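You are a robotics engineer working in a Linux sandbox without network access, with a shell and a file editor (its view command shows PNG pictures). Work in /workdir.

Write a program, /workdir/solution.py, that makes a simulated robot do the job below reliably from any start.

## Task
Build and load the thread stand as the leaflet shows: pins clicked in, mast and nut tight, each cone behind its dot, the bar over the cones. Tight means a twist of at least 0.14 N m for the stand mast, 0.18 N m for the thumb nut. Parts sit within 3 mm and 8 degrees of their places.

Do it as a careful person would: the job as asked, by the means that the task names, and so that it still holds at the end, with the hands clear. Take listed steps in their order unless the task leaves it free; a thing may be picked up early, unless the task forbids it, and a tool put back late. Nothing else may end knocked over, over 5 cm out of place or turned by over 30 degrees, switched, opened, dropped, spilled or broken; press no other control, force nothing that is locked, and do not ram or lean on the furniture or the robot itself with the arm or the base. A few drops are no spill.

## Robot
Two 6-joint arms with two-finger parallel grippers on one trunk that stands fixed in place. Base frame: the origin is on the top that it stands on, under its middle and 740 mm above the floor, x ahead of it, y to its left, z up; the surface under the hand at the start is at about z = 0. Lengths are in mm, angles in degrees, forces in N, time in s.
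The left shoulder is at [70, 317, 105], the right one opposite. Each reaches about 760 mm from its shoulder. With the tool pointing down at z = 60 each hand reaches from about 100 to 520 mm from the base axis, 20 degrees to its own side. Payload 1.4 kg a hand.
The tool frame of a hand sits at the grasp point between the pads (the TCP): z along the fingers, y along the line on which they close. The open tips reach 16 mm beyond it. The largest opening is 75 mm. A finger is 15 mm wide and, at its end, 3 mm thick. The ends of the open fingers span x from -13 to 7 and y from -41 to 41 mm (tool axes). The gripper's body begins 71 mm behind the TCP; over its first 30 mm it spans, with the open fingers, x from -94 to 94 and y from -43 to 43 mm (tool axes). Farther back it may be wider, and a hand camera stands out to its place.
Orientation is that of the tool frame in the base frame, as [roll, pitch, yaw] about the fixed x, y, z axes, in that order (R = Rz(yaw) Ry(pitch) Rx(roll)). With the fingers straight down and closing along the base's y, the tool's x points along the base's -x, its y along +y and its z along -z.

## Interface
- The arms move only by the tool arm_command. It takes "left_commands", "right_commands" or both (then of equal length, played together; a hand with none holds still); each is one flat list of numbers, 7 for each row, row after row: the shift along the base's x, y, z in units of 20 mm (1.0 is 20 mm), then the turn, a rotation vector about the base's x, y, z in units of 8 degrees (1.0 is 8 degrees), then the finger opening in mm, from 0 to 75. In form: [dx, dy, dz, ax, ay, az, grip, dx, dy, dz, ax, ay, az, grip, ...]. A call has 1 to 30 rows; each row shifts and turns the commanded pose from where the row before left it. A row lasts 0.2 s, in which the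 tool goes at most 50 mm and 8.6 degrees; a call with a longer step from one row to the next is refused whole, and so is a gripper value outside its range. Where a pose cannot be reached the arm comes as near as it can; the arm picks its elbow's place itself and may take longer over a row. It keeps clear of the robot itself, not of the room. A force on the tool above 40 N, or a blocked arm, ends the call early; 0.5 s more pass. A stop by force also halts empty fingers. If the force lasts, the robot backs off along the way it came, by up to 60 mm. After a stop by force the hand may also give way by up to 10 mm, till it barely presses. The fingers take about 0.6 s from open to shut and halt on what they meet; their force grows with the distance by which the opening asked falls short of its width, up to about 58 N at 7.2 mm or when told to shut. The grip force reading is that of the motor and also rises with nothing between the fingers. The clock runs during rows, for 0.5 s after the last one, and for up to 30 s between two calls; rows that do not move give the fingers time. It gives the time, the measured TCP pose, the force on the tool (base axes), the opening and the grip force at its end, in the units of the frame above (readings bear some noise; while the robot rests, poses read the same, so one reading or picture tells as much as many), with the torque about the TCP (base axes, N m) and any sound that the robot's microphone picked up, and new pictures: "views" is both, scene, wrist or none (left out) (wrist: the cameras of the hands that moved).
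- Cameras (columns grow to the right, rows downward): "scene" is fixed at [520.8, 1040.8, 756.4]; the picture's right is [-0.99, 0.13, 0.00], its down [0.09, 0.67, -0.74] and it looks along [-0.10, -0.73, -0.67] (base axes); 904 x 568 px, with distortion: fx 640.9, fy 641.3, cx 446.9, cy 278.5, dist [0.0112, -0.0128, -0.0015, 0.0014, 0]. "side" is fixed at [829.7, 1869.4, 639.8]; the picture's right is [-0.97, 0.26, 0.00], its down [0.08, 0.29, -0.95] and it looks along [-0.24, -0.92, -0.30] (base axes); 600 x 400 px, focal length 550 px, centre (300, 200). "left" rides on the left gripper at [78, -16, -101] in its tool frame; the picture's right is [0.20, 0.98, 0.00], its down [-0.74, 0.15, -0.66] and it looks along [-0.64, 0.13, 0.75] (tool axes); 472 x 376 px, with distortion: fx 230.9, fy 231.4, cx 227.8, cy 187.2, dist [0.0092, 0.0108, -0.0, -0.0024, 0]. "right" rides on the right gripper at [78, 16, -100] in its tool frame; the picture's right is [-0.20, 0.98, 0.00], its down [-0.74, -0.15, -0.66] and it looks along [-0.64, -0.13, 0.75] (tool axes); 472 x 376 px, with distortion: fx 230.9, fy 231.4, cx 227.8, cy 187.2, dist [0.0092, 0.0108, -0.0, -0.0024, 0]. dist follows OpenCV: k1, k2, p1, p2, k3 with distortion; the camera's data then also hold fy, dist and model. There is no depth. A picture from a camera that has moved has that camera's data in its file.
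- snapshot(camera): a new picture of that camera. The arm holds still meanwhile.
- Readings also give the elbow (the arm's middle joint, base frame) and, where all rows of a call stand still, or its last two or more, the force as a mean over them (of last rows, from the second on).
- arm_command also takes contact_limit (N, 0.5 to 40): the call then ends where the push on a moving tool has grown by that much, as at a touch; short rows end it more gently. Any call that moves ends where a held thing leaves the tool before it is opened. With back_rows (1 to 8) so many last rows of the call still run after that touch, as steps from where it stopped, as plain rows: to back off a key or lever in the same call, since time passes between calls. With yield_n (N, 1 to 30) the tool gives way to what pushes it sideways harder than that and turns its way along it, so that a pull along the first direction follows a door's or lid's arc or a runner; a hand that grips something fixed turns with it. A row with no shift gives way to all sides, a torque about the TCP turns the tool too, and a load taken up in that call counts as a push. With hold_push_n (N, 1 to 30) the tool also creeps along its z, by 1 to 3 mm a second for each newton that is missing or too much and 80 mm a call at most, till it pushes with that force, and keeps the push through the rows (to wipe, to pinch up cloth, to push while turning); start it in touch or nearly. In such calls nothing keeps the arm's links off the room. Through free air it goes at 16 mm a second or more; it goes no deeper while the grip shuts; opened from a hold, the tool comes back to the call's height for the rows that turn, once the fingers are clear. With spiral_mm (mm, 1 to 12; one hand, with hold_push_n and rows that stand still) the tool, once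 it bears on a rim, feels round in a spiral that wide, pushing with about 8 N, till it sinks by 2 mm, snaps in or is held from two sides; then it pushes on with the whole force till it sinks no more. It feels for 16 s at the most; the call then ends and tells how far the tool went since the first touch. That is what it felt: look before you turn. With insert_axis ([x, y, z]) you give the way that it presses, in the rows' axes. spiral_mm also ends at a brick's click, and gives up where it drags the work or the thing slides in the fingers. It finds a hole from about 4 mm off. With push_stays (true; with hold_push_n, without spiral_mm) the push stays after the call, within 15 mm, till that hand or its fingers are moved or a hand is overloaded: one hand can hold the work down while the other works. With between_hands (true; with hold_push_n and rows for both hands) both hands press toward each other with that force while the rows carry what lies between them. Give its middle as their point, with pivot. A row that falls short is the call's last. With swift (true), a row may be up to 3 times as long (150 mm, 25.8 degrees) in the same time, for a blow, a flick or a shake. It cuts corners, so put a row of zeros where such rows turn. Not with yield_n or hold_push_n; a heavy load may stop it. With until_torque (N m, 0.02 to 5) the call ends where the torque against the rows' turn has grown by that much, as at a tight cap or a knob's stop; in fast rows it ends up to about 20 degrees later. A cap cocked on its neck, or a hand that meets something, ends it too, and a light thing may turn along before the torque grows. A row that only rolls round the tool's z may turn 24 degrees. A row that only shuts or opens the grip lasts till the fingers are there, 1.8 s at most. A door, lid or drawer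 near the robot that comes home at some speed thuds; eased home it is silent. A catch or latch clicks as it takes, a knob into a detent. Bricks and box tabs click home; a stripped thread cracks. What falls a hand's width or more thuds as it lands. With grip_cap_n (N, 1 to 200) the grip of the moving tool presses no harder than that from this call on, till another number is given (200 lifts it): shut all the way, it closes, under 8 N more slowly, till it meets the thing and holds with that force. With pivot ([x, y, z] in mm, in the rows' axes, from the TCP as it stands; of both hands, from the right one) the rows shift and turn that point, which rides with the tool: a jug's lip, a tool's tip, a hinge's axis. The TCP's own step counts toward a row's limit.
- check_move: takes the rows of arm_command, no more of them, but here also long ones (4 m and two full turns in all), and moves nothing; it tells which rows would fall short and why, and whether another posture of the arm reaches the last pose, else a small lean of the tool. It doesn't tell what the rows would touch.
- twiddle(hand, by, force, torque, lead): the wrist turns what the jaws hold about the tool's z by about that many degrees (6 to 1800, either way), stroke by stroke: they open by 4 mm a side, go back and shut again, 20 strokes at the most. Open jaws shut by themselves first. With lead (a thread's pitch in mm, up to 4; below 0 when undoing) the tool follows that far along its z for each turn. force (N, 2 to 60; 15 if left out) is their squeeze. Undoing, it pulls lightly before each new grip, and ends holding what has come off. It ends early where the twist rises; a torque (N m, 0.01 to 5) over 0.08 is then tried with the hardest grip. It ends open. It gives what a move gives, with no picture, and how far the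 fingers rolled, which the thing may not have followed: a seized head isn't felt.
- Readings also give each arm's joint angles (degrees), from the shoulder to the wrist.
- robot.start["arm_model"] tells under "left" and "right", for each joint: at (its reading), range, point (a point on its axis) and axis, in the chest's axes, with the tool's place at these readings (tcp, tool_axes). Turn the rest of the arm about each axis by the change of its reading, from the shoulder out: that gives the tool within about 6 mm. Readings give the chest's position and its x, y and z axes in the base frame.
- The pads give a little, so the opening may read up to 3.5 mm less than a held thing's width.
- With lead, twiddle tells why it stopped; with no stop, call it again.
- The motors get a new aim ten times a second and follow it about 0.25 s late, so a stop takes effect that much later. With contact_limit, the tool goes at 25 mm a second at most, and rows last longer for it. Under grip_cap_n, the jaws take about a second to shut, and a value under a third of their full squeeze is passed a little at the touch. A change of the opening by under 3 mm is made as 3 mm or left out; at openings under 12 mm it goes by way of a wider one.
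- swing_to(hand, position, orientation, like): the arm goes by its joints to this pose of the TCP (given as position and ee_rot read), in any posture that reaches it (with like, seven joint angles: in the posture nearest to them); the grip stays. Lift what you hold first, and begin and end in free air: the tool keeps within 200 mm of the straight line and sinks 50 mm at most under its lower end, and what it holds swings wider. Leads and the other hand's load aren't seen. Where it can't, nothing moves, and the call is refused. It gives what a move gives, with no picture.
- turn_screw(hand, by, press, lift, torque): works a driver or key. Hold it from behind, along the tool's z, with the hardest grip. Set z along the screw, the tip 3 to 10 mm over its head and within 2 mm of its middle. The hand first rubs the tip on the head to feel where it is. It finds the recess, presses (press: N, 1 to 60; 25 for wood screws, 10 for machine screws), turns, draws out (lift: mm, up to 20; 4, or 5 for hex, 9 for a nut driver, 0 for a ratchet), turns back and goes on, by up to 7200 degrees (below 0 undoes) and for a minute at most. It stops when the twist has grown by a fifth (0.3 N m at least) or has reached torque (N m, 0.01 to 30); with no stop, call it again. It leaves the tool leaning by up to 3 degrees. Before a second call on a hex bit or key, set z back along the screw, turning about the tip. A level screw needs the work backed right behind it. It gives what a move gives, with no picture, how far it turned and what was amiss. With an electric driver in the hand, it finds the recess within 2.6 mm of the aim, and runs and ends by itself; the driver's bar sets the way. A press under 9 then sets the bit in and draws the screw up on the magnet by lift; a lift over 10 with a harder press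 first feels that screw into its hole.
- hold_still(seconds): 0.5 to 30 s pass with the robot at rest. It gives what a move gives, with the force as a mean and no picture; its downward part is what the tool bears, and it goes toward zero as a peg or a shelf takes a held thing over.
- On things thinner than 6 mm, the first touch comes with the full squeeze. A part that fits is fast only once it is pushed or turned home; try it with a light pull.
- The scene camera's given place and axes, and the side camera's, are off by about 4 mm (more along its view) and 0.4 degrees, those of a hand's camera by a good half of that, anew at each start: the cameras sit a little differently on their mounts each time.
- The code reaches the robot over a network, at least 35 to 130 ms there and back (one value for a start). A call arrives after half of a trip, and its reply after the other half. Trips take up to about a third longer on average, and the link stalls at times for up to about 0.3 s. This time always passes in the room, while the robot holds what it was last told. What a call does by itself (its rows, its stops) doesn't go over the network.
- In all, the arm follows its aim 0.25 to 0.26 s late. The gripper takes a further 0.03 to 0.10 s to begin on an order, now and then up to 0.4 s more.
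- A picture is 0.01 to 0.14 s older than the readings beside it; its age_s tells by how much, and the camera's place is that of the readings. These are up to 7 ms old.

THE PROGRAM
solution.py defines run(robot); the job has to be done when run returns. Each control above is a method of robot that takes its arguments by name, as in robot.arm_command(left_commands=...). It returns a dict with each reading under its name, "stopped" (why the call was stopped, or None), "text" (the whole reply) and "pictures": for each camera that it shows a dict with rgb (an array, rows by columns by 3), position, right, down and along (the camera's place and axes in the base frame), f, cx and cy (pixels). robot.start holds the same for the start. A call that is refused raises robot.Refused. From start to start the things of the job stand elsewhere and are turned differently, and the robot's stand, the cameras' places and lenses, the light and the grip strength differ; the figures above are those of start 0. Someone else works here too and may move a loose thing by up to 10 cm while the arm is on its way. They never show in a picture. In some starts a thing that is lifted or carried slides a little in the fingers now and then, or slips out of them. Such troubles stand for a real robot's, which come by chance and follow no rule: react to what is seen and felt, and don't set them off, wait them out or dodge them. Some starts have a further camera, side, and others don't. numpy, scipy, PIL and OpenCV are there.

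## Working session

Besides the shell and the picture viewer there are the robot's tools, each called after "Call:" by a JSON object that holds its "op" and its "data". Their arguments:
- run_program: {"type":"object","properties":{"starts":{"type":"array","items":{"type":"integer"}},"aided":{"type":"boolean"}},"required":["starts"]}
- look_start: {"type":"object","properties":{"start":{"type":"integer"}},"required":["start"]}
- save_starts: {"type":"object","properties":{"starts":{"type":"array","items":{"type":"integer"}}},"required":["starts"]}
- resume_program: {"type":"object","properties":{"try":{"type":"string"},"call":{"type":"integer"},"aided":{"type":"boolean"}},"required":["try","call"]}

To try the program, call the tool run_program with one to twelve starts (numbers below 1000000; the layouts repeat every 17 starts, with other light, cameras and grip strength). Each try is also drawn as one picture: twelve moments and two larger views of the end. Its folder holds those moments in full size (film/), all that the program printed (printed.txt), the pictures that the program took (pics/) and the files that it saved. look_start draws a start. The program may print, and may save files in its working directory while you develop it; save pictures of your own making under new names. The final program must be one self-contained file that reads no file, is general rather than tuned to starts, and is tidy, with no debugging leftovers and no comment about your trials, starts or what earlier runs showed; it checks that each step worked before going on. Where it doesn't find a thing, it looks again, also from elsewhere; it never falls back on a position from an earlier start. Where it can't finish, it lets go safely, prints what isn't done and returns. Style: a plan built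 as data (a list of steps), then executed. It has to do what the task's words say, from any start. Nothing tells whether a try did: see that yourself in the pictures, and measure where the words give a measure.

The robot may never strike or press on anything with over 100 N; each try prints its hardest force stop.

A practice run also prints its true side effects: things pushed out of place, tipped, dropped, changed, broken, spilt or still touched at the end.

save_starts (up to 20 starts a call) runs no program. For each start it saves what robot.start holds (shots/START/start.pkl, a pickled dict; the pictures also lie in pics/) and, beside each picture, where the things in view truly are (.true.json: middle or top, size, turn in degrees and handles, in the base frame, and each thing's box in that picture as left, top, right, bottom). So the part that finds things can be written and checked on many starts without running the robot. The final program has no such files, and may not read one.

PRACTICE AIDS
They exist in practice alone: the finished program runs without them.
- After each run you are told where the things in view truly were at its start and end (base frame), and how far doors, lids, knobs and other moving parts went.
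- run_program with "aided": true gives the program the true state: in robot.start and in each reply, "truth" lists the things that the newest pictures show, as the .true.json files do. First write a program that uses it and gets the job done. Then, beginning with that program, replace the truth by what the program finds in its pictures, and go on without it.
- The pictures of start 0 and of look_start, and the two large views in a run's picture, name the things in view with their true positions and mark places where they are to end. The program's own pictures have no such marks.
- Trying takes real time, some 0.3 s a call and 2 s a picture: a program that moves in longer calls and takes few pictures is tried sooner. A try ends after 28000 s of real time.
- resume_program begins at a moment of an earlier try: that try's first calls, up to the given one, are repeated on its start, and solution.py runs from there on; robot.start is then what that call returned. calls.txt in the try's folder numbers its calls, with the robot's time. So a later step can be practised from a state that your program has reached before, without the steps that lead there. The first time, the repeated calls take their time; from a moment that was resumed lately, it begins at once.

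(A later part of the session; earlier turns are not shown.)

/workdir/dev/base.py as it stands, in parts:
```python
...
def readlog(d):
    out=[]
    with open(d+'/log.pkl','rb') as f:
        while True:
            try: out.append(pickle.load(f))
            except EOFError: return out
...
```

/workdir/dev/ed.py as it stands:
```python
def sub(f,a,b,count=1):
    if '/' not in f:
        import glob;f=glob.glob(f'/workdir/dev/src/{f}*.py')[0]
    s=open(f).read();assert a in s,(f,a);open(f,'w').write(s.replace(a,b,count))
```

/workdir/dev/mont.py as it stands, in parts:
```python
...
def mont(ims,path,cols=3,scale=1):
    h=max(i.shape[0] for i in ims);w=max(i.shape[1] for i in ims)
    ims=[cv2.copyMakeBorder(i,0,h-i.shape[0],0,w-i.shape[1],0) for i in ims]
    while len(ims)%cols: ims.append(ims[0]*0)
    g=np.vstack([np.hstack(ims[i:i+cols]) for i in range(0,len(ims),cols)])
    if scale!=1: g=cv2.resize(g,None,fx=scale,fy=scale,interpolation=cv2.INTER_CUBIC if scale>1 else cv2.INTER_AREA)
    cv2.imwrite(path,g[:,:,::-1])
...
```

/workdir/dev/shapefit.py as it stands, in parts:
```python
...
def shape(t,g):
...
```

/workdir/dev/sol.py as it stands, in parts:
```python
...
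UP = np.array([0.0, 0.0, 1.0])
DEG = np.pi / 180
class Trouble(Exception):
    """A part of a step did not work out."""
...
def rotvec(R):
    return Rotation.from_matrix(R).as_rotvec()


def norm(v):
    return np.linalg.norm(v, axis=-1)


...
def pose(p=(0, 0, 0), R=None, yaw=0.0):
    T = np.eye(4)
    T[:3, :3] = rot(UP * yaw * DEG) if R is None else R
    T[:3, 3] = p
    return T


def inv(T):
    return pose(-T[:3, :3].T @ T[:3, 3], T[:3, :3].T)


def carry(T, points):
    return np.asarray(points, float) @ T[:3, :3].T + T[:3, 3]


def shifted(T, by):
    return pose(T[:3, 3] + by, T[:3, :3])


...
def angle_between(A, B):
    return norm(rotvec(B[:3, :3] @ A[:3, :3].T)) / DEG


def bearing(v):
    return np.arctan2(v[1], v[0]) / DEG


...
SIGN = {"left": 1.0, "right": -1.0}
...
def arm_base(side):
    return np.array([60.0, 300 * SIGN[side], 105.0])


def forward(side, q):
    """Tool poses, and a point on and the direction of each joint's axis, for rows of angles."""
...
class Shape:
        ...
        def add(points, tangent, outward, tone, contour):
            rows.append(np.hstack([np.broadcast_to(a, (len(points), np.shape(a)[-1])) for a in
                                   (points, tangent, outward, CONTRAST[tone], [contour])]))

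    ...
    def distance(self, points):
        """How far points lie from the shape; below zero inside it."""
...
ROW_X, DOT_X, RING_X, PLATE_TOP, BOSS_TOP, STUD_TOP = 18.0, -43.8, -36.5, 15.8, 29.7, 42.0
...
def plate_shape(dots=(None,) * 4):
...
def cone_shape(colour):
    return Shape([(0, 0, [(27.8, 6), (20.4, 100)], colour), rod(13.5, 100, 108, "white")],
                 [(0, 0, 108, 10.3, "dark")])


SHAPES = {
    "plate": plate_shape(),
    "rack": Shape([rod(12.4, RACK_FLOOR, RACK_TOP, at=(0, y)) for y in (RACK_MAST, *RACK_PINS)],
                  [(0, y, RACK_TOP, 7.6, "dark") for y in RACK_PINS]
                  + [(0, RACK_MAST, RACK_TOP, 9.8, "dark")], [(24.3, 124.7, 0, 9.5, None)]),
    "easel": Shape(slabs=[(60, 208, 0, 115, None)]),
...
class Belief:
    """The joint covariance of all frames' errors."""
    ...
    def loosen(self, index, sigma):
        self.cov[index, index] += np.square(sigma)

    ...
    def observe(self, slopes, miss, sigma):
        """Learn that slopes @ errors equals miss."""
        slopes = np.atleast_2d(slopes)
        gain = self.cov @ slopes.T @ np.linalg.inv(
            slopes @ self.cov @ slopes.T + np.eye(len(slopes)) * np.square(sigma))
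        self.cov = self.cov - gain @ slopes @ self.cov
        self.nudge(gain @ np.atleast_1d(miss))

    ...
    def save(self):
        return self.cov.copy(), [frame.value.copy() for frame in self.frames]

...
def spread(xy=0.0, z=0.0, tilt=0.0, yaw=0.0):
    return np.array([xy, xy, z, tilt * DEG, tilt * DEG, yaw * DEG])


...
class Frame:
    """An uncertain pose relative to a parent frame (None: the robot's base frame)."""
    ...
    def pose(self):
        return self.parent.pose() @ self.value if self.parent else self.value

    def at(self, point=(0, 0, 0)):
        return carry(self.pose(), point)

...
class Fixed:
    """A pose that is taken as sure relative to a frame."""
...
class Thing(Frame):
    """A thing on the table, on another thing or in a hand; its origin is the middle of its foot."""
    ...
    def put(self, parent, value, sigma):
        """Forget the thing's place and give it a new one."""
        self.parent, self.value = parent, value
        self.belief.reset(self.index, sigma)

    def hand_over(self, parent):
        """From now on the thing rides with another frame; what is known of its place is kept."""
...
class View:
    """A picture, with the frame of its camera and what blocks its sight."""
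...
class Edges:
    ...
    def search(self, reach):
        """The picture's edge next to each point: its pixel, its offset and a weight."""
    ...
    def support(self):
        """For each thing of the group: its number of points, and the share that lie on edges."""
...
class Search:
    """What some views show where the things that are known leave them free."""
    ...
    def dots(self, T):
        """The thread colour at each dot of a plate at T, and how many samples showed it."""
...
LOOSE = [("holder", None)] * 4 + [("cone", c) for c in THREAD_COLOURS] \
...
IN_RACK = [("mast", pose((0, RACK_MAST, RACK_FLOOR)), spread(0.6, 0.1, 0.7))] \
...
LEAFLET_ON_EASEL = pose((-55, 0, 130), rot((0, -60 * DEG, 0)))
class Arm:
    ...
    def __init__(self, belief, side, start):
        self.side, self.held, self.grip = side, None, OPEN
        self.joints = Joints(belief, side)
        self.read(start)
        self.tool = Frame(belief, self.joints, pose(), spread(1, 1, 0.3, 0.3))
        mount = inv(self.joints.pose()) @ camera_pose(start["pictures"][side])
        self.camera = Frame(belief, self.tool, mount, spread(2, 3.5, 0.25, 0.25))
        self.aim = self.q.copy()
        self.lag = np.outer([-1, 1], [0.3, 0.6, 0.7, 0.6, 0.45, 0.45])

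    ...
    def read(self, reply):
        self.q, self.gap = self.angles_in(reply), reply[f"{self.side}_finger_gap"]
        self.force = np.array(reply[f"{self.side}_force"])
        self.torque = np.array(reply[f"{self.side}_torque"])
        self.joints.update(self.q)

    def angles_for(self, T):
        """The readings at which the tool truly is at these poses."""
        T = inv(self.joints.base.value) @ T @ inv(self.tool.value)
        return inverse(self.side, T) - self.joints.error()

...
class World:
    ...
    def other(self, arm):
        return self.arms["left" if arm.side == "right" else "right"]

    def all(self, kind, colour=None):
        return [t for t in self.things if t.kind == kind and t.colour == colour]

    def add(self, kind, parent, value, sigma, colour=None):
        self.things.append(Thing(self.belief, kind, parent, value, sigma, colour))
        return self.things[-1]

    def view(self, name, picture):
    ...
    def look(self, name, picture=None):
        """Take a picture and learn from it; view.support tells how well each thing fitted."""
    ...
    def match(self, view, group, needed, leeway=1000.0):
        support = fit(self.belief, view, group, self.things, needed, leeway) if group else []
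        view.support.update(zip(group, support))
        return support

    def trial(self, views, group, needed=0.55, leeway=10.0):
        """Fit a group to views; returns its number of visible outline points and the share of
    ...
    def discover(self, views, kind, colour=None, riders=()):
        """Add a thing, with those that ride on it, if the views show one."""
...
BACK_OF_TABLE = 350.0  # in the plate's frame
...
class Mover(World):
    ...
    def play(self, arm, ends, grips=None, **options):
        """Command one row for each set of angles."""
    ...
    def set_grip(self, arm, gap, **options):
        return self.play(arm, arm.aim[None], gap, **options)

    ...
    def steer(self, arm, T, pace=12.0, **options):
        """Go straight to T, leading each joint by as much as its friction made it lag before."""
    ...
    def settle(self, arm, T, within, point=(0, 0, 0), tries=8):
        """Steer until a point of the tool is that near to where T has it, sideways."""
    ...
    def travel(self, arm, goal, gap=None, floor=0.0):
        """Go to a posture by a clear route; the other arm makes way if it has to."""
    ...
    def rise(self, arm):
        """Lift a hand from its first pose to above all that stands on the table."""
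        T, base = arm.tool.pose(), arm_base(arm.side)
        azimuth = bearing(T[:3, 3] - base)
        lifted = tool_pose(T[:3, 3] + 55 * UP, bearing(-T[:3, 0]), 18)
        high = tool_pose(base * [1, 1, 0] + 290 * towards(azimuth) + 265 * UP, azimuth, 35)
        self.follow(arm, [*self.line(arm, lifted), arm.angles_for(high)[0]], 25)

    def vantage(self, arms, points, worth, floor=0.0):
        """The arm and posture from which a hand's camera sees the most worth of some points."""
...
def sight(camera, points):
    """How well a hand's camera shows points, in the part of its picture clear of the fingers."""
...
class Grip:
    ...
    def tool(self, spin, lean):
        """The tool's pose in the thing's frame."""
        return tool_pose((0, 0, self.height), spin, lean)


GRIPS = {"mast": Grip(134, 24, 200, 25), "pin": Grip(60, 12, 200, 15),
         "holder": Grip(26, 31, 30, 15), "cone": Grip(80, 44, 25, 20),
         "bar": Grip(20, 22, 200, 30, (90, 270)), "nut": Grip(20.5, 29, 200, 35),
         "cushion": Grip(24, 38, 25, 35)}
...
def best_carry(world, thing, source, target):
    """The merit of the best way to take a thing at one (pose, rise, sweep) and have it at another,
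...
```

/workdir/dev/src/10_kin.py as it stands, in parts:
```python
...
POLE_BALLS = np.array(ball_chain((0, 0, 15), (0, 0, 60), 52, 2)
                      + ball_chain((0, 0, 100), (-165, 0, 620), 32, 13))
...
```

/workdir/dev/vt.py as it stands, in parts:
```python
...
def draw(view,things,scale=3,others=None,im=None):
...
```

```bash
cd /workdir && python3 - <<'EOF'
import sys;sys.path.insert(0,'dev')
from ed import sub
sub('50','''        view.camera = Fixed(self.table, view.pose())
''','''        if name in self.arms:
            view.camera = Fixed(self.table, view.pose())
        note("look", name, view)  # DBG
''')
sub('70','''    merit = np.where(tools[:, 0, 0] ** 2 + tools[:, 1, 0] ** 2 > -1, 99.0, -99.0)''','''    merit = np.full(len(options), 99.0)''')
sub('60','''        for _ in range(tries):
            miss = carry(T, point) - arm.tool.at(point)
''','''        for _ in range(tries):
            miss = carry(T, point) - arm.tool.at(point)
            note("  settle", miss, angle_between(T, arm.tool.pose()), arm.angles_for(T)[0] - arm.q)  # DBG
''')
EOF
cat > dev/src/65_survey.py <<'EOF'
# ---------------------------------------------------------------- surveying the table

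ABOVE_ALL = 205.0
TABLE_GRID = np.array([(x, y, 0.0) for x in range(60, 800, 40) for y in range(-680, 700, 40)])


class Surveyor(Mover):
    """Finds the things at the start, and again when one is not where it was."""

    def missing(self):
        wanted = [("plate", None), ("rack", None), *LOOSE]
        for thing in self.things:
            if (thing.kind, thing.colour) in wanted:
                wanted.remove((thing.kind, thing.colour))
        return wanted

    def take_stock(self, views):
        """Add all that the views show; big things first, as they hide or resemble small ones."""
        if not self.plate:
            self.plate = self.discover(views, "plate")
            if not self.plate:
                return
            self.add_leaflet(views)
        self.rack = self.rack or self.discover(views, "rack", riders=IN_RACK)
        for kind, colour in dict.fromkeys(self.missing()):
            while (kind, colour) in self.missing() and self.rack and self.discover(views, kind, colour):
                pass
        order, votes = Search(views, []).dots(self.plate.pose())
        if not self.dots and votes.min() >= 10:
            self.dots, self.plate.shape = order, plate_shape(order)

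    def add_leaflet(self, views):
        """The leaflet stands on its easel behind the plate."""
        easel = self.add("easel", self.table, pose(), spread())
        leaflet = self.add("leaflet", easel, LEAFLET_ON_EASEL, spread(1, 1, 0.5, 0.1))
        fits, saved = [], self.belief.save()
        for y in (-55, -115, 5):
            easel.put(self.table, self.plate.value @ pose((250, y, 0)), spread(25, yaw=4))
            count, share = self.trial(views, [leaflet], 0.45, 100)
            fits.append((count * share ** 3, self.belief.save()))
            self.belief.restore(saved)
        self.belief.restore(max(fits, key=lambda entry: entry[0])[1])

    def overlook(self, arms, points, worth, floor=0.0):
        """Look at some points with the hand's camera that can see them best."""
        arm, q = self.vantage(arms, points, worth, floor)
        if arm:
            self.travel(arm, q, floor=floor)
        return self.look((arm or arms[0]).side)

    def open_ground(self):
        """Points of the table within reach, and not behind the plate's back edge."""
        points = TABLE_GRID[np.any([norm(TABLE_GRID - arm_base(s)) < 740 for s in SIGN], 0)]
        if self.plate:
            points = points[carry(inv(self.plate.pose()), points)[:, 0] < BACK_OF_TABLE - 40]
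        for easel in self.all("easel"):
            points = points[easel.shape.distance(carry(inv(easel.pose()), points)) > 10]
        return points

    def survey(self):
        arms = list(self.arms.values())
        views = [self.view("scene", self.robot.start["pictures"]["scene"])]
        for arm in arms:
            self.rise(arm)
        views.append(self.look("scene"))
        self.take_stock(views)
        points = self.open_ground()
        worth = np.ones(len(points))
        for k in range(12):
            if k < len(arms) and self.plate:
                marks = self.plate.at([(x, y, 10) for x in (-60, 60) for y in (-170, -60, 60, 170)])
                views.append(self.overlook([arms[k]], marks, np.ones(len(marks)), ABOVE_ALL))
            elif self.missing() or not self.dots:
                views.append(self.overlook(arms, points, worth, ABOVE_ALL))
            else:
                return
            worth *= 1 - 0.8 * sight(views[-1].pose(), points)
            self.take_stock(views)
        if self.missing() or not self.dots:
            raise Trouble(f"could not find: {[kind for kind, _ in self.missing()] or 'the dots'}")


EOF
cat > dev/src/80_hands.py <<'EOF'
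# ---------------------------------------------------------------- taking and putting

class Handler(Surveyor):
    """Takes things, brings them to their places by sight, and lets them go."""

    def take(self, thing, reach):
        arm, grip = reach.arm, GRIPS[thing.kind]

        def goal(part=0.0):
            return shifted(thing.pose() @ grip.tool(reach.spin, reach.lean), part * reach.standoff)

        self.travel(arm, arm.angles_for(goal(1))[0], grip.gap)
        self.look(arm.side)
        self.steer(arm, goal(0.3))
        self.look(arm.side)
        self.settle(arm, goal(), 1.0)
        self.look(arm.side)
        self.settle(arm, goal(), 1.0)
        self.close_on(arm, thing)
        arm.spin = reach.spin

    def close_on(self, arm, thing):
        grip = GRIPS[thing.kind]
        self.set_grip(arm, 0, grip_cap_n=grip.squeeze)
        note("closed", thing.name, arm.gap, inv(arm.tool.pose()) @ thing.pose())  # DBG
        if not grip.width - 6 < arm.gap < grip.width + 4:
            raise Trouble(f"the fingers did not get hold of the {thing.name}")
        thing.hand_over(arm.tool)
        arm.held = thing
        self.belief.loosen(thing.index, spread(1, 0.3, 1, bool(thing.shape.slabs)))
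        self.centre_in_hand(arm)

    def centre_in_hand(self, arm):
        """Learn that the pads hold the thing midway between them and square to them."""
        thing = arm.held
        height = GRIPS[thing.kind].height
        points = [(0, 0, height - 40), (0, 0, height + 40)]
        if thing.shape.slabs:
            points += [(0, 40, height)]
        across = thing.value[1, :3]
        slopes = np.zeros((len(points), len(self.belief.cov)))
        slopes[:, thing.index] = [np.r_[across, np.cross(p, across)] for p in points]
        self.belief.observe(slopes, -carry(thing.value, points)[:, 1], 0.4)

    def holding_at(self, arm, T, spin):
        """The tool's pose that has the held thing at T, reaching along spin."""
        return T @ pose(yaw=spin - arm.spin) @ inv(arm.held.value)

    def lift(self, arm, by):
        self.steer(arm, shifted(arm.tool.pose(), by * UP))


EOF
cat > dev/log.py <<'EOF'


import pickle, time, io, base64, zlib
np.set_printoptions(precision=2,suppress=True,linewidth=200)
LOG=None
def fmt(a):
    if isinstance(a,View): return ' '.join(f'{t.kind[:3]}{n}/{s:.1f}' for t,(n,s) in a.support.items() if n>12)
    if isinstance(a,float): return '%.2f'%a
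    if isinstance(a,np.ndarray) and a.shape==(4,4): return 'P'+fmt(a[:3,3])+fmt(rotvec(a[:3,:3])/DEG)
    if isinstance(a,np.ndarray): return '['+' '.join('%.2f'%x for x in a.ravel())+']'
    return str(a)
def note(*a):
    if LOG is None: return
    LOG.txt.write(f'#{LOG.n} t{LOG.t:.0f} '+' '.join(map(fmt,a))+'\n');LOG.txt.flush()
    if a[0]=='look' and LOG.w is not None:
        pickle.dump((LOG.n,a[1],a[2].pose(),[(t.kind,t.colour,t.pose()) for t in LOG.w.things]),LOG.bel);LOG.bel.flush()
class Log:
    def __init__(s,robot,n=0):
        global LOG;LOG=s
        s.r=robot;s.start=robot.start;s.Refused=robot.Refused;s.f=open('log.pkl','wb');s.n=n;s.t=0;s.w=None
        s.txt=open('notes.txt','w');s.bel=open('belief.pkl','wb')
        pickle.dump(('start',{},robot.start,n),s.f)
    def __getattr__(s,name):
        def f(**k):
            r=getattr(s.r,name)(**k);s.n+=1;s.t=r.get('t',s.t);s.last=r
            pickle.dump((name,k,r,s.n),s.f);s.f.flush()
            extra=[l for l in r.get('text','').split('\n') if l.strip() and not re.match(r'(t:|left_|right_|chest|(left|right) joints allow)',l)]
            if name!='snapshot' and (r.get('stopped') or extra): note('  REPLY',name,r.get('stopped'),extra)
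            return r
        return f
class _P(pickle.Pickler):
    def persistent_id(s,o):
        if isinstance(o,type) and globals().get(o.__name__) is o and o.__name__!='Rotation': return o.__name__
        if o is LOG: return 'LOG'
class _U(pickle.Unpickler):
    def persistent_load(s,n): return globals()[n]
def checkpoint(w,**extra):
    b=io.BytesIO();_P(b).dump((w,extra));open(f'cp{LOG.n}.txt','w').write(base64.b64encode(zlib.compress(b.getvalue())).decode());note('CHECKPOINT',LOG.n)
def restore(robot):
    Log(robot,STATE_N);w,extra=_U(io.BytesIO(zlib.decompress(base64.b64decode(STATE)))).load();LOG.w=w
    for t in w.things:
        t.shape=cone_shape(t.colour) if t.kind=='cone' else plate_shape(w.dots) if t.kind=='plate' else SHAPES[t.kind]
    return w,extra
def status(w,arm,tag=''):
    T,P,A=[x[0] for x in forward(arm.side,arm.q)];tau=np.cross(A,T[:3,3]-P)@arm.force/1000+A@arm.torque
    rel=inv(w.plate.pose())@arm.held.pose() if arm.held else inv(w.plate.pose())@arm.tool.pose()
    note(tag,'foot',rel[:3,3],'axis',rel[:2,2]/DEG,'lag',arm.aim-arm.q,'F',arm.force,'T',arm.torque,'tau',tau,'gap',arm.gap,'plate',w.plate.at()[:2],bearing(w.plate.pose()[:3,0]))
EOF
cat > dev/build.py <<'EOF'
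"""build.py [experiment.py [checkpoint file]] | final"""
import glob,sys,re
src=''.join(open(f).read() for f in sorted(glob.glob('/workdir/dev/src/*.py')))
log=open('/workdir/dev/log.py').read()
open('/workdir/dev/sol.py','w').write(src+log)
if sys.argv[1:]==['final']:
    open('/workdir/solution.py','w').write(''.join(l for l in src.splitlines(True) if not l.rstrip().endswith('# DBG')).rstrip()+'\n')
elif len(sys.argv)>1:
    state=''
    if len(sys.argv)>2: state=f"STATE_N={re.search(r'cp(\d+)',sys.argv[2])[1]}\nSTATE='{open(sys.argv[2]).read()}'\n"
    open('/workdir/solution.py','w').write(src+log+open(sys.argv[1]).read()+state)
EOF
cat > tmp/e2.py <<'EOF'
def run(robot):
    r=Log(robot);w=r.w=Handler(r);w.survey();checkpoint(w)
    t=w.all('mast')[0];T=lambda z:w.plate.pose()@pose((ROW_X,0,z))
    m,a,b=best_carry(w,t,(t.pose(),30,0),(T(BOSS_TOP),20,35));arm=a.arm;note('plan',m,arm.side,a.lean,a.spin,b.spin,a.standoff)
    w.take(t,a);status(w,arm,'taken');w.lift(arm,32);status(w,arm,'lifted');w.look(arm.side);note('inhand',t.value);checkpoint(w,b=b)
    w.travel(arm,arm.angles_for(w.holding_at(arm,T(STUD_TOP+15),b.spin))[0]);w.look(arm.side);status(w,arm,'above');note('inhand',t.value)
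    for z,tol in ((6,.7),(3,.4)):
        w.settle(arm,w.holding_at(arm,T(STUD_TOP+z),b.spin),tol,t.value[:3,3]);w.look(arm.side);status(w,arm,'at');note('inhand',t.value)
    w.look('scene');status(w,arm,'scene')
    o=w.other(arm);w.overlook([o],w.plate.at([(ROW_X,0,40),(ROW_X,0,80)]),np.ones(2));status(w,arm,'other');note('inhand',t.value)
    checkpoint(w,b=b)
EOF
python3 dev/build.py tmp/e2.py
```

```text
(no output)
```

Call:
{"op": "run_program", "data": {"starts": [1]}}

```text
start 1: the program ran to its end; ended at 54 s after 39 calls; force stops 0; side effects: cone mast is still touched; picture: runs/006_start1/film.png
truly, at the start (base frame, mm): cone holder middle [459.0, 161.0, 20.0], turned -58.0 degrees; overlock cone middle [429.0, -355.0, 54.0], turned -110.0 degrees; cone holder middle [169.0, -30.0, 20.0], turned 58.0 degrees; overlock cone middle [328.0, -342.0, 54.0], turned -10.0 degrees; cone holder middle [642.0, 208.0, 20.0], turned 44.0 degrees; overlock cone middle [526.0, -469.0, 54.0], turned -69.0 degrees; cone holder middle [149.0, 177.0, 20.0], turned -143.0 degrees; overlock cone middle [329.0, -438.0, 54.0], turned -106.0 degrees; guide bar middle [187.0, -247.0, 5.0], turned -92.0 degrees; pin cushion middle [201.0, 67.0, 17.0], turned 5.0 degrees; spool pin middle [308.0, 161.0, 51.0], turned -98.0 degrees; spool pin middle [301.0, 113.0, 51.0], turned -98.0 degrees; spool pin middle [295.0, 66.0, 51.0], turned -98.0 degrees; spool pin middle [289.0, 18.0, 51.0], turned -98.0 degrees; stand mast middle [281.0, -37.0, 103.0], turned -98.0 degrees; thumb nut middle [282.0, -126.0, 9.0], turned -72.0 degrees
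truly, at the end (base frame, mm): cone holder middle [459.0, 161.0, 20.0], turned -58.0 degrees; overlock cone middle [429.0, -355.0, 54.0], turned -110.0 degrees; cone holder middle [169.0, -30.0, 20.0], turned 58.0 degrees; overlock cone middle [328.0, -342.0, 54.0], turned -10.0 degrees; cone holder middle [642.0, 208.0, 20.0], turned 44.0 degrees; overlock cone middle [526.0, -469.0, 54.0], turned -69.0 degrees; cone holder middle [149.0, 177.0, 20.0], turned -143.0 degrees; overlock cone middle [329.0, -438.0, 54.0], turned -106.0 degrees; guide bar middle [187.0, -247.0, 5.0], turned -92.0 degrees; pin cushion middle [201.0, 67.0, 17.0], turned 5.0 degrees; spool pin middle [308.0, 161.0, 51.0], turned -98.0 degrees; spool pin middle [295.0, 65.0, 51.0], turned -98.0 degrees; spool pin middle [289.0, 18.0, 51.0], turned -98.0 degrees; stand mast middle [438.0, -101.0, 138.0], turned -120.0 degrees; thumb nut middle [282.0, -126.0, 9.0], turned -72.0 degrees; stand base middle [420.0, -100.0, 21.0], turned -90.0 degrees
```

```bash
cd /workdir && cat runs/006_start1/notes.txt | cut -c1-260; cat > dev/ov.py <<'EOF'
"""ov.py RUN cams a b [cols scale] : pictures with the believed outlines"""
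from rp import *
d=sys.argv[1];L=readlog(d);B=[]
with open(d+'/belief.pkl','rb') as f:
    while True:
        try: B.append(pickle.load(f))
        except EOFError: break
a,b=int(sys.argv[3]),int(sys.argv[4]);cols=int(sys.argv[5]) if len(sys.argv)>5 else 3;sc=float(sys.argv[6]) if len(sys.argv)>6 else 1.2
crop=eval(sys.argv[7]) if len(sys.argv)>7 else None
ims=[]
for n,c,T,things in B:
    if c not in sys.argv[2].split(',') or not a<=n<=b: continue
    p=[e for e in L if e[3]==n][-1][2]['pictures'][c];bl=Belief();v=View(p,Frame(bl,None,T,spread()),POLE_BALLS[:1]);v.raw=p['rgb']
    G=[Thing(bl,k,None,P,spread(),col) for k,col,P in things if k!='easel']
    im=draw(v,G,sc)
    if crop: x0,y0,x1,y1=[int(x*sc) for x in crop];im=im[y0:y1,x0:x1]
    ims.append(lab(im,f'{n}{c[0]}'))
mont(ims,'/workdir/tmp/m.png',cols)
EOF
python3 dev/ov.py runs/006_start1 left,right 9 99
```

```text
#3 t6 look scene 
#5 t13 look left pla334/0.9 lea117/1.0
#7 t20 look right pla303/0.9 lea77/0.9 rac198/0.9 mas83/0.9 pin31/0.8 pin31/0.8 pin29/0.9 pin29/1.0 hol40/0.9 hol29/1.0 hol34/0.9 nut30/0.9 cus24/0.9
#7 t20 CHECKPOINT 7
#7 t20 plan 7.16 right 25.00 50 20 [0.00 0.00 91.01]
#10 t26 look right pla264/0.9 lea52/1.0 rac141/0.8 mas74/0.9 pin36/0.8 pin35/0.9 pin33/0.8 pin31/0.9 hol42/0.9 hol36/1.0
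#12 t29 look right pla278/0.9 lea45/1.0 rac205/0.8 mas108/0.8 pin41/0.9 pin37/0.9 pin35/1.0 pin34/0.9 hol34/0.8 hol18/0.8
#12 t29   settle [-0.57 -0.77 -25.78] 0.29 [0.06 -1.05 7.07 -6.27 0.14 0.15]
#13 t30   settle [0.94 1.22 0.27] 0.15 [0.08 0.41 -0.52 0.18 0.13 0.00]
#14 t31   settle [0.95 0.69 0.57] 0.44 [-0.15 0.04 -0.11 -0.18 -0.32 -0.40]
#15 t32   settle [-0.33 -0.89 0.33] 0.22 [0.02 -0.11 0.02 0.18 0.18 0.13]
#16 t32 look right pla291/0.9 lea41/1.0 rac234/0.9 mas106/0.9 pin41/0.9 pin39/0.9 pin37/1.0 pin34/0.9 hol30/0.8 cus18/0.8
#16 t32   settle [-0.55 -0.92 0.63] 0.27 [0.05 -0.09 -0.08 0.32 0.21 0.17]
#17 t33   settle [0.13 -0.71 -1.61] 0.21 [-0.04 -0.00 0.34 -0.21 0.05 -0.19]
#18 t34 closed mast 23.80 P[58.43 0.55 123.40][65.85 -141.88 -14.56]
#18 t34 taken foot [-138.64 62.56 10.05] axis [0.00 -0.10] lag [0.15 -0.46 -0.36 0.19 0.18 0.28] F [1.00 0.40 0.80] T [0.00 -0.03 -0.04] tau [-0.21 -0.24 -0.48 -0.29 0.12 0.01] gap 23.80 plate [424.55 -100.69] 0.11
#19 t36 lifted foot [-141.06 59.68 37.67] axis [0.57 0.50] lag [0.21 0.33 -1.16 0.39 0.26 0.31] F [-2.10 -2.20 -3.10] T [0.05 -0.04 -0.03] tau [0.02 0.73 1.47 0.83 -0.02 0.03] gap 23.80 plate [424.55 -100.69] 0.11
#20 t36 look right pla286/0.9 lea63/0.9 rac198/0.8 mas96/0.9 pin39/0.8 pin37/0.9 pin35/0.9 pin32/1.0 hol16/0.8
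#20 t36 inhand P[58.35 0.75 122.91][65.81 -141.55 -14.38]
#20 t36 CHECKPOINT 20
#22 t38 look right pla166/1.0 lea114/0.9 mas96/1.0 hol45/0.8 hol41/0.9
#22 t38 above foot [14.63 1.29 55.74] axis [0.25 -0.11] lag [-0.03 0.59 -1.19 0.33 0.22 0.12] F [-3.70 -3.30 -4.30] T [-0.01 -0.07 -0.05] tau [-0.57 1.29 1.95 1.34 0.24 -0.04] gap 23.80 plate [423.75 -101.17] -0.08
#22 t38 inhand P[58.31 0.72 122.86][65.85 -141.59 -14.36]
#22 t38   settle [3.36 -1.30 -7.74] 0.51 [-0.19 -0.38 2.46 -2.23 0.30 0.13]
#23 t39   settle [3.00 2.42 1.78] 0.80 [0.16 -0.30 0.21 -0.70 0.12 0.05]
#24 t40   settle [2.51 2.06 3.07] 0.80 [-0.08 -0.22 -0.23 -0.29 -0.33 -0.27]
#25 t41   settle [-2.20 -0.58 0.28] 0.32 [0.07 -0.01 -0.14 0.46 0.06 0.17]
#26 t42   settle [0.57 -0.11 -0.10] 0.16 [-0.12 0.10 -0.13 0.01 -0.18 -0.20]
#27 t42 look right pla178/1.0 lea117/0.9 mas96/0.9 hol34/0.7 hol41/0.9
#27 t42 at foot [17.50 -0.81 47.56] axis [0.09 0.05] lag [-0.01 -0.85 -1.19 0.38 0.15 -0.01] F [-2.80 -2.70 -4.60] T [0.02 -0.03 0.07] tau [-0.40 1.56 1.95 1.12 0.12 -0.12] gap 23.80 plate [423.73 -100.89] -0.08
#27 t42 inhand P[58.33 0.71 122.87][65.86 -141.58 -14.36]
#27 t42   settle [0.50 0.81 -2.56] 0.31 [0.05 -0.20 0.93 -0.85 -0.11 -0.22]
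#28 t43   settle [1.54 0.68 2.52] 0.30 [0.04 0.19 -0.81 0.36 0.05 -0.12]
#29 t44   settle [1.90 1.54 2.89] 0.46 [0.01 0.04 -0.62 0.13 -0.07 0.03]
#30 t45   settle [0.35 -1.16 -2.00] 0.25 [-0.06 0.09 0.30 -0.22 0.15 0.00]
#31 t46   settle [-0.50 0.48 1.47] 0.07 [0.07 -0.00 -0.34 0.32 0.02 0.13]
#32 t47   settle [1.78 0.06 -0.06] 0.45 [-0.10 -0.36 0.64 -0.70 0.03 0.06]
#33 t48   settle [1.49 1.12 -0.27] 0.42 [0.04 -0.31 0.62 -0.73 0.01 0.01]
#34 t48   settle [0.51 -0.17 0.88] 0.13 [-0.01 -0.03 -0.14 0.06 0.06 -0.02]
#36 t49 look right pla185/1.0 lea117/0.9 mas96/0.9 hol34/0.7 hol41/0.8
#36 t49 at foot [17.74 -0.84 45.72] axis [0.01 0.11] lag [-0.01 -1.08 -0.73 -0.50 -0.00 -0.01] F [-0.20 -2.00 -3.30] T [0.01 -0.03 0.05] tau [-0.67 1.24 1.14 0.43 0.24 -0.12] gap 23.80 plate [423.75 -100.67] -0.08
#36 t49 inhand P[58.33 0.70 122.88][65.86 -141.58 -14.36]
#37 t49 look scene pla348/0.9 lea132/1.0 rac234/0.9 mas46/0.9 pin37/0.9 pin37/0.9 pin38/0.8 pin38/0.8 hol45/1.0 hol44/1.0 hol19/1.0 hol45/1.0 con60/1.0 con63/1.0 con14/1.0 bar129/0.9 nut30/1.0 cus39/1.0
#37 t49 scene foot [17.77 -0.84 45.74] axis [-0.03 0.11] lag [-0.01 -1.08 -0.73 -0.50 -0.00 -0.01] F [-0.20 -2.00 -3.30] T [0.01 -0.03 0.05] tau [-0.67 1.24 1.14 0.43 0.24 -0.12] gap 23.80 plate [423.73 -100.63] -0.08
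#39 t54 look left pla356/0.9 lea83/1.0 mas57/0.8 pin16/0.9 hol29/0.8 hol36/0.9 con49/1.0 con51/1.0 con24/0.8 con37/0.9
#39 t54 other foot [17.51 -0.96 45.76] axis [-0.00 0.07] lag [0.03 -1.08 -0.71 -0.51 0.12 0.03] F [-1.60 -1.00 -2.70] T [0.00 -0.01 0.03] tau [-0.03 0.95 1.11 0.60 0.00 -0.04] gap 23.80 plate [423.62 -100.64] -0.02
#39 t54 inhand P[58.29 0.70 122.85][65.88 -141.64 -14.34]
#39 t54 CHECKPOINT 39
```

View /workdir/tmp/m.png

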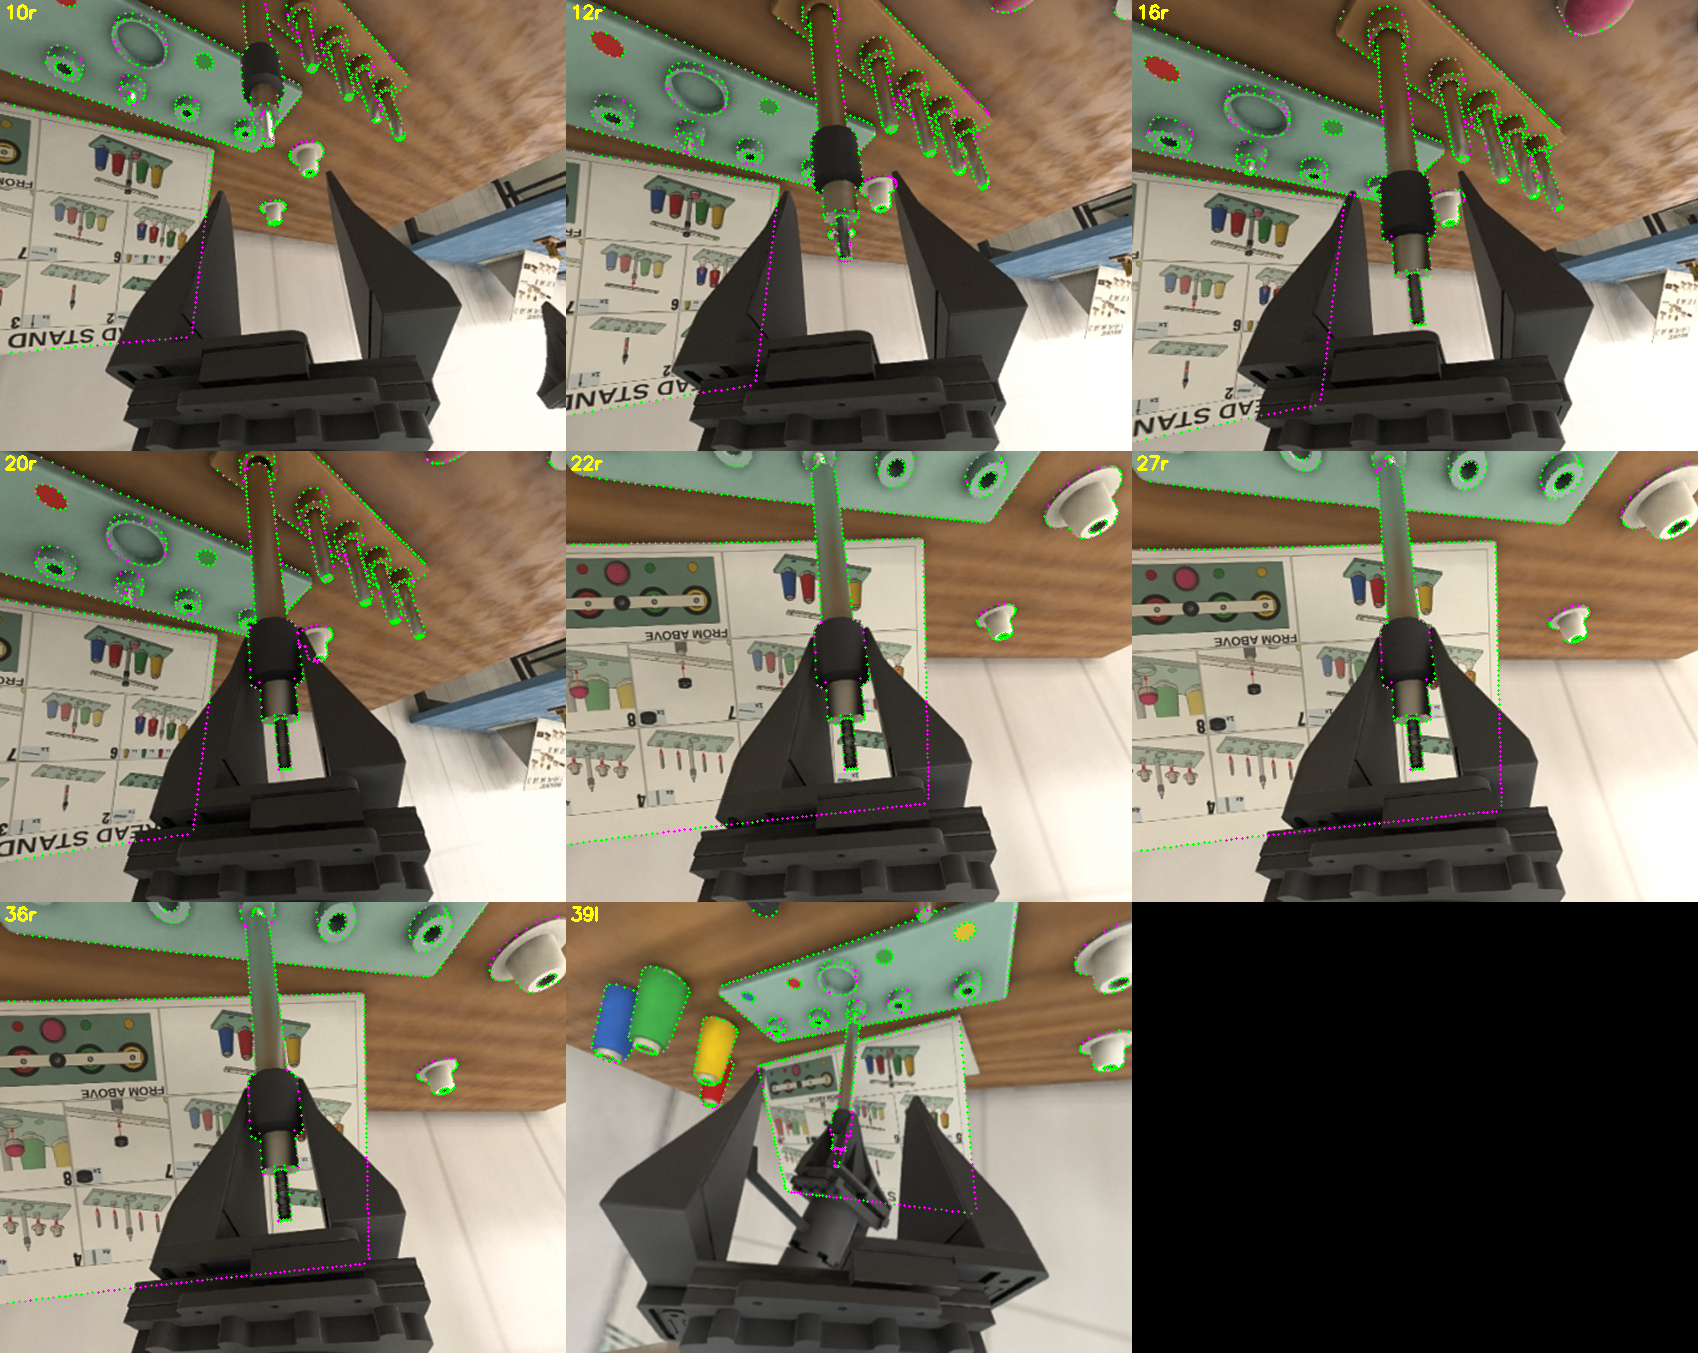

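```bash
cd /workdir && cat > tmp/e3.py <<'EOF'
def run(robot):
    w,x=restore(robot);arm=w.arms['right']
    w.lift(arm,30);q0=arm.q.copy();w.play(arm,q0[None])
    way=np.array([1,1,-1,1,1,1.])
    for s,n in ((1,16),(-1,28),(1,26)):
        for k in range(n):
            w.play(arm,(arm.aim+s*.12*way)[None]);note('creep',(arm.aim-q0)*way,(arm.q-q0)*way,(arm.aim-arm.q)*way)
    band=np.array([.35,.9,.9,.6,.45,.45])
    for off in (0,.3,.6,.3,0,-.3,-.6,0):
        amp=np.repeat(np.linspace(1.7,.6,6)*[1,-1,1,-1,1,-1],2)
        w.play(arm,q0+off*way+np.r_[amp,0][:,None]*band*way);note('dither',off,(arm.q-q0)*way-off)
EOF
python3 dev/build.py tmp/e3.py runs/006_start1/cp39.txt; tail -3 runs/006_start1/calls.txt
```

```text
37 49.6 s snapshot
38 53.6 s arm_command
39 53.7 s snapshot
```

Call:
{"op": "resume_program", "data": {"try": "006_start1", "call": 39}}

```text
start 1: the program ran to its end; ended at 141 s after 80 calls; force stops 0; side effects: cone mast is still touched; picture: runs/007_start1/film.png
truly, at the start (base frame, mm): cone holder middle [459.0, 161.0, 20.0], turned -58.0 degrees; overlock cone middle [429.0, -355.0, 54.0], turned -110.0 degrees; cone holder middle [169.0, -30.0, 20.0], turned 58.0 degrees; overlock cone middle [328.0, -342.0, 54.0], turned -10.0 degrees; cone holder middle [642.0, 208.0, 20.0], turned 44.0 degrees; overlock cone middle [526.0, -469.0, 54.0], turned -69.0 degrees; cone holder middle [149.0, 177.0, 20.0], turned -143.0 degrees; overlock cone middle [329.0, -438.0, 54.0], turned -106.0 degrees; guide bar middle [187.0, -247.0, 5.0], turned -92.0 degrees; pin cushion middle [201.0, 67.0, 17.0], turned 5.0 degrees; spool pin middle [308.0, 161.0, 51.0], turned -98.0 degrees; spool pin middle [301.0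, 113.0, 51.0], turned -98.0 degrees; spool pin middle [295.0, 66.0, 51.0], turned -98.0 degrees; spool pin middle [289.0, 18.0, 51.0], turned -98.0 degrees; stand mast middle [281.0, -37.0, 103.0], turned -98.0 degrees; thumb nut middle [282.0, -126.0, 9.0], turned -72.0 degrees
truly, at the end (base frame, mm): cone holder middle [459.0, 161.0, 20.0], turned -58.0 degrees; overlock cone middle [429.0, -355.0, 54.0], turned -110.0 degrees; cone holder middle [169.0, -30.0, 20.0], turned 58.0 degrees; overlock cone middle [328.0, -342.0, 54.0], turned -10.0 degrees; cone holder middle [642.0, 208.0, 20.0], turned 44.0 degrees; overlock cone middle [526.0, -469.0, 54.0], turned -69.0 degrees; cone holder middle [149.0, 177.0, 20.0], turned -143.0 degrees; overlock cone middle [329.0, -438.0, 54.0], turned -106.0 degrees; guide bar middle [187.0, -247.0, 5.0], turned -92.0 degrees; pin cushion middle [201.0, 67.0, 17.0], turned 5.0 degrees; spool pin middle [308.0, 161.0, 51.0], turned -98.0 degrees; spool pin middle [295.0, 65.0, 51.0], turned -98.0 degrees; spool pin middle [289.0, 18.0, 51.0], turned -98.0 degrees; stand mast middle [437.0, -99.0, 164.0], turned -120.0 degrees; thumb nut middle [282.0, -126.0, 9.0], turned -72.0 degrees; stand base middle [420.0, -100.0, 21.0], turned -90.0 degrees
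```

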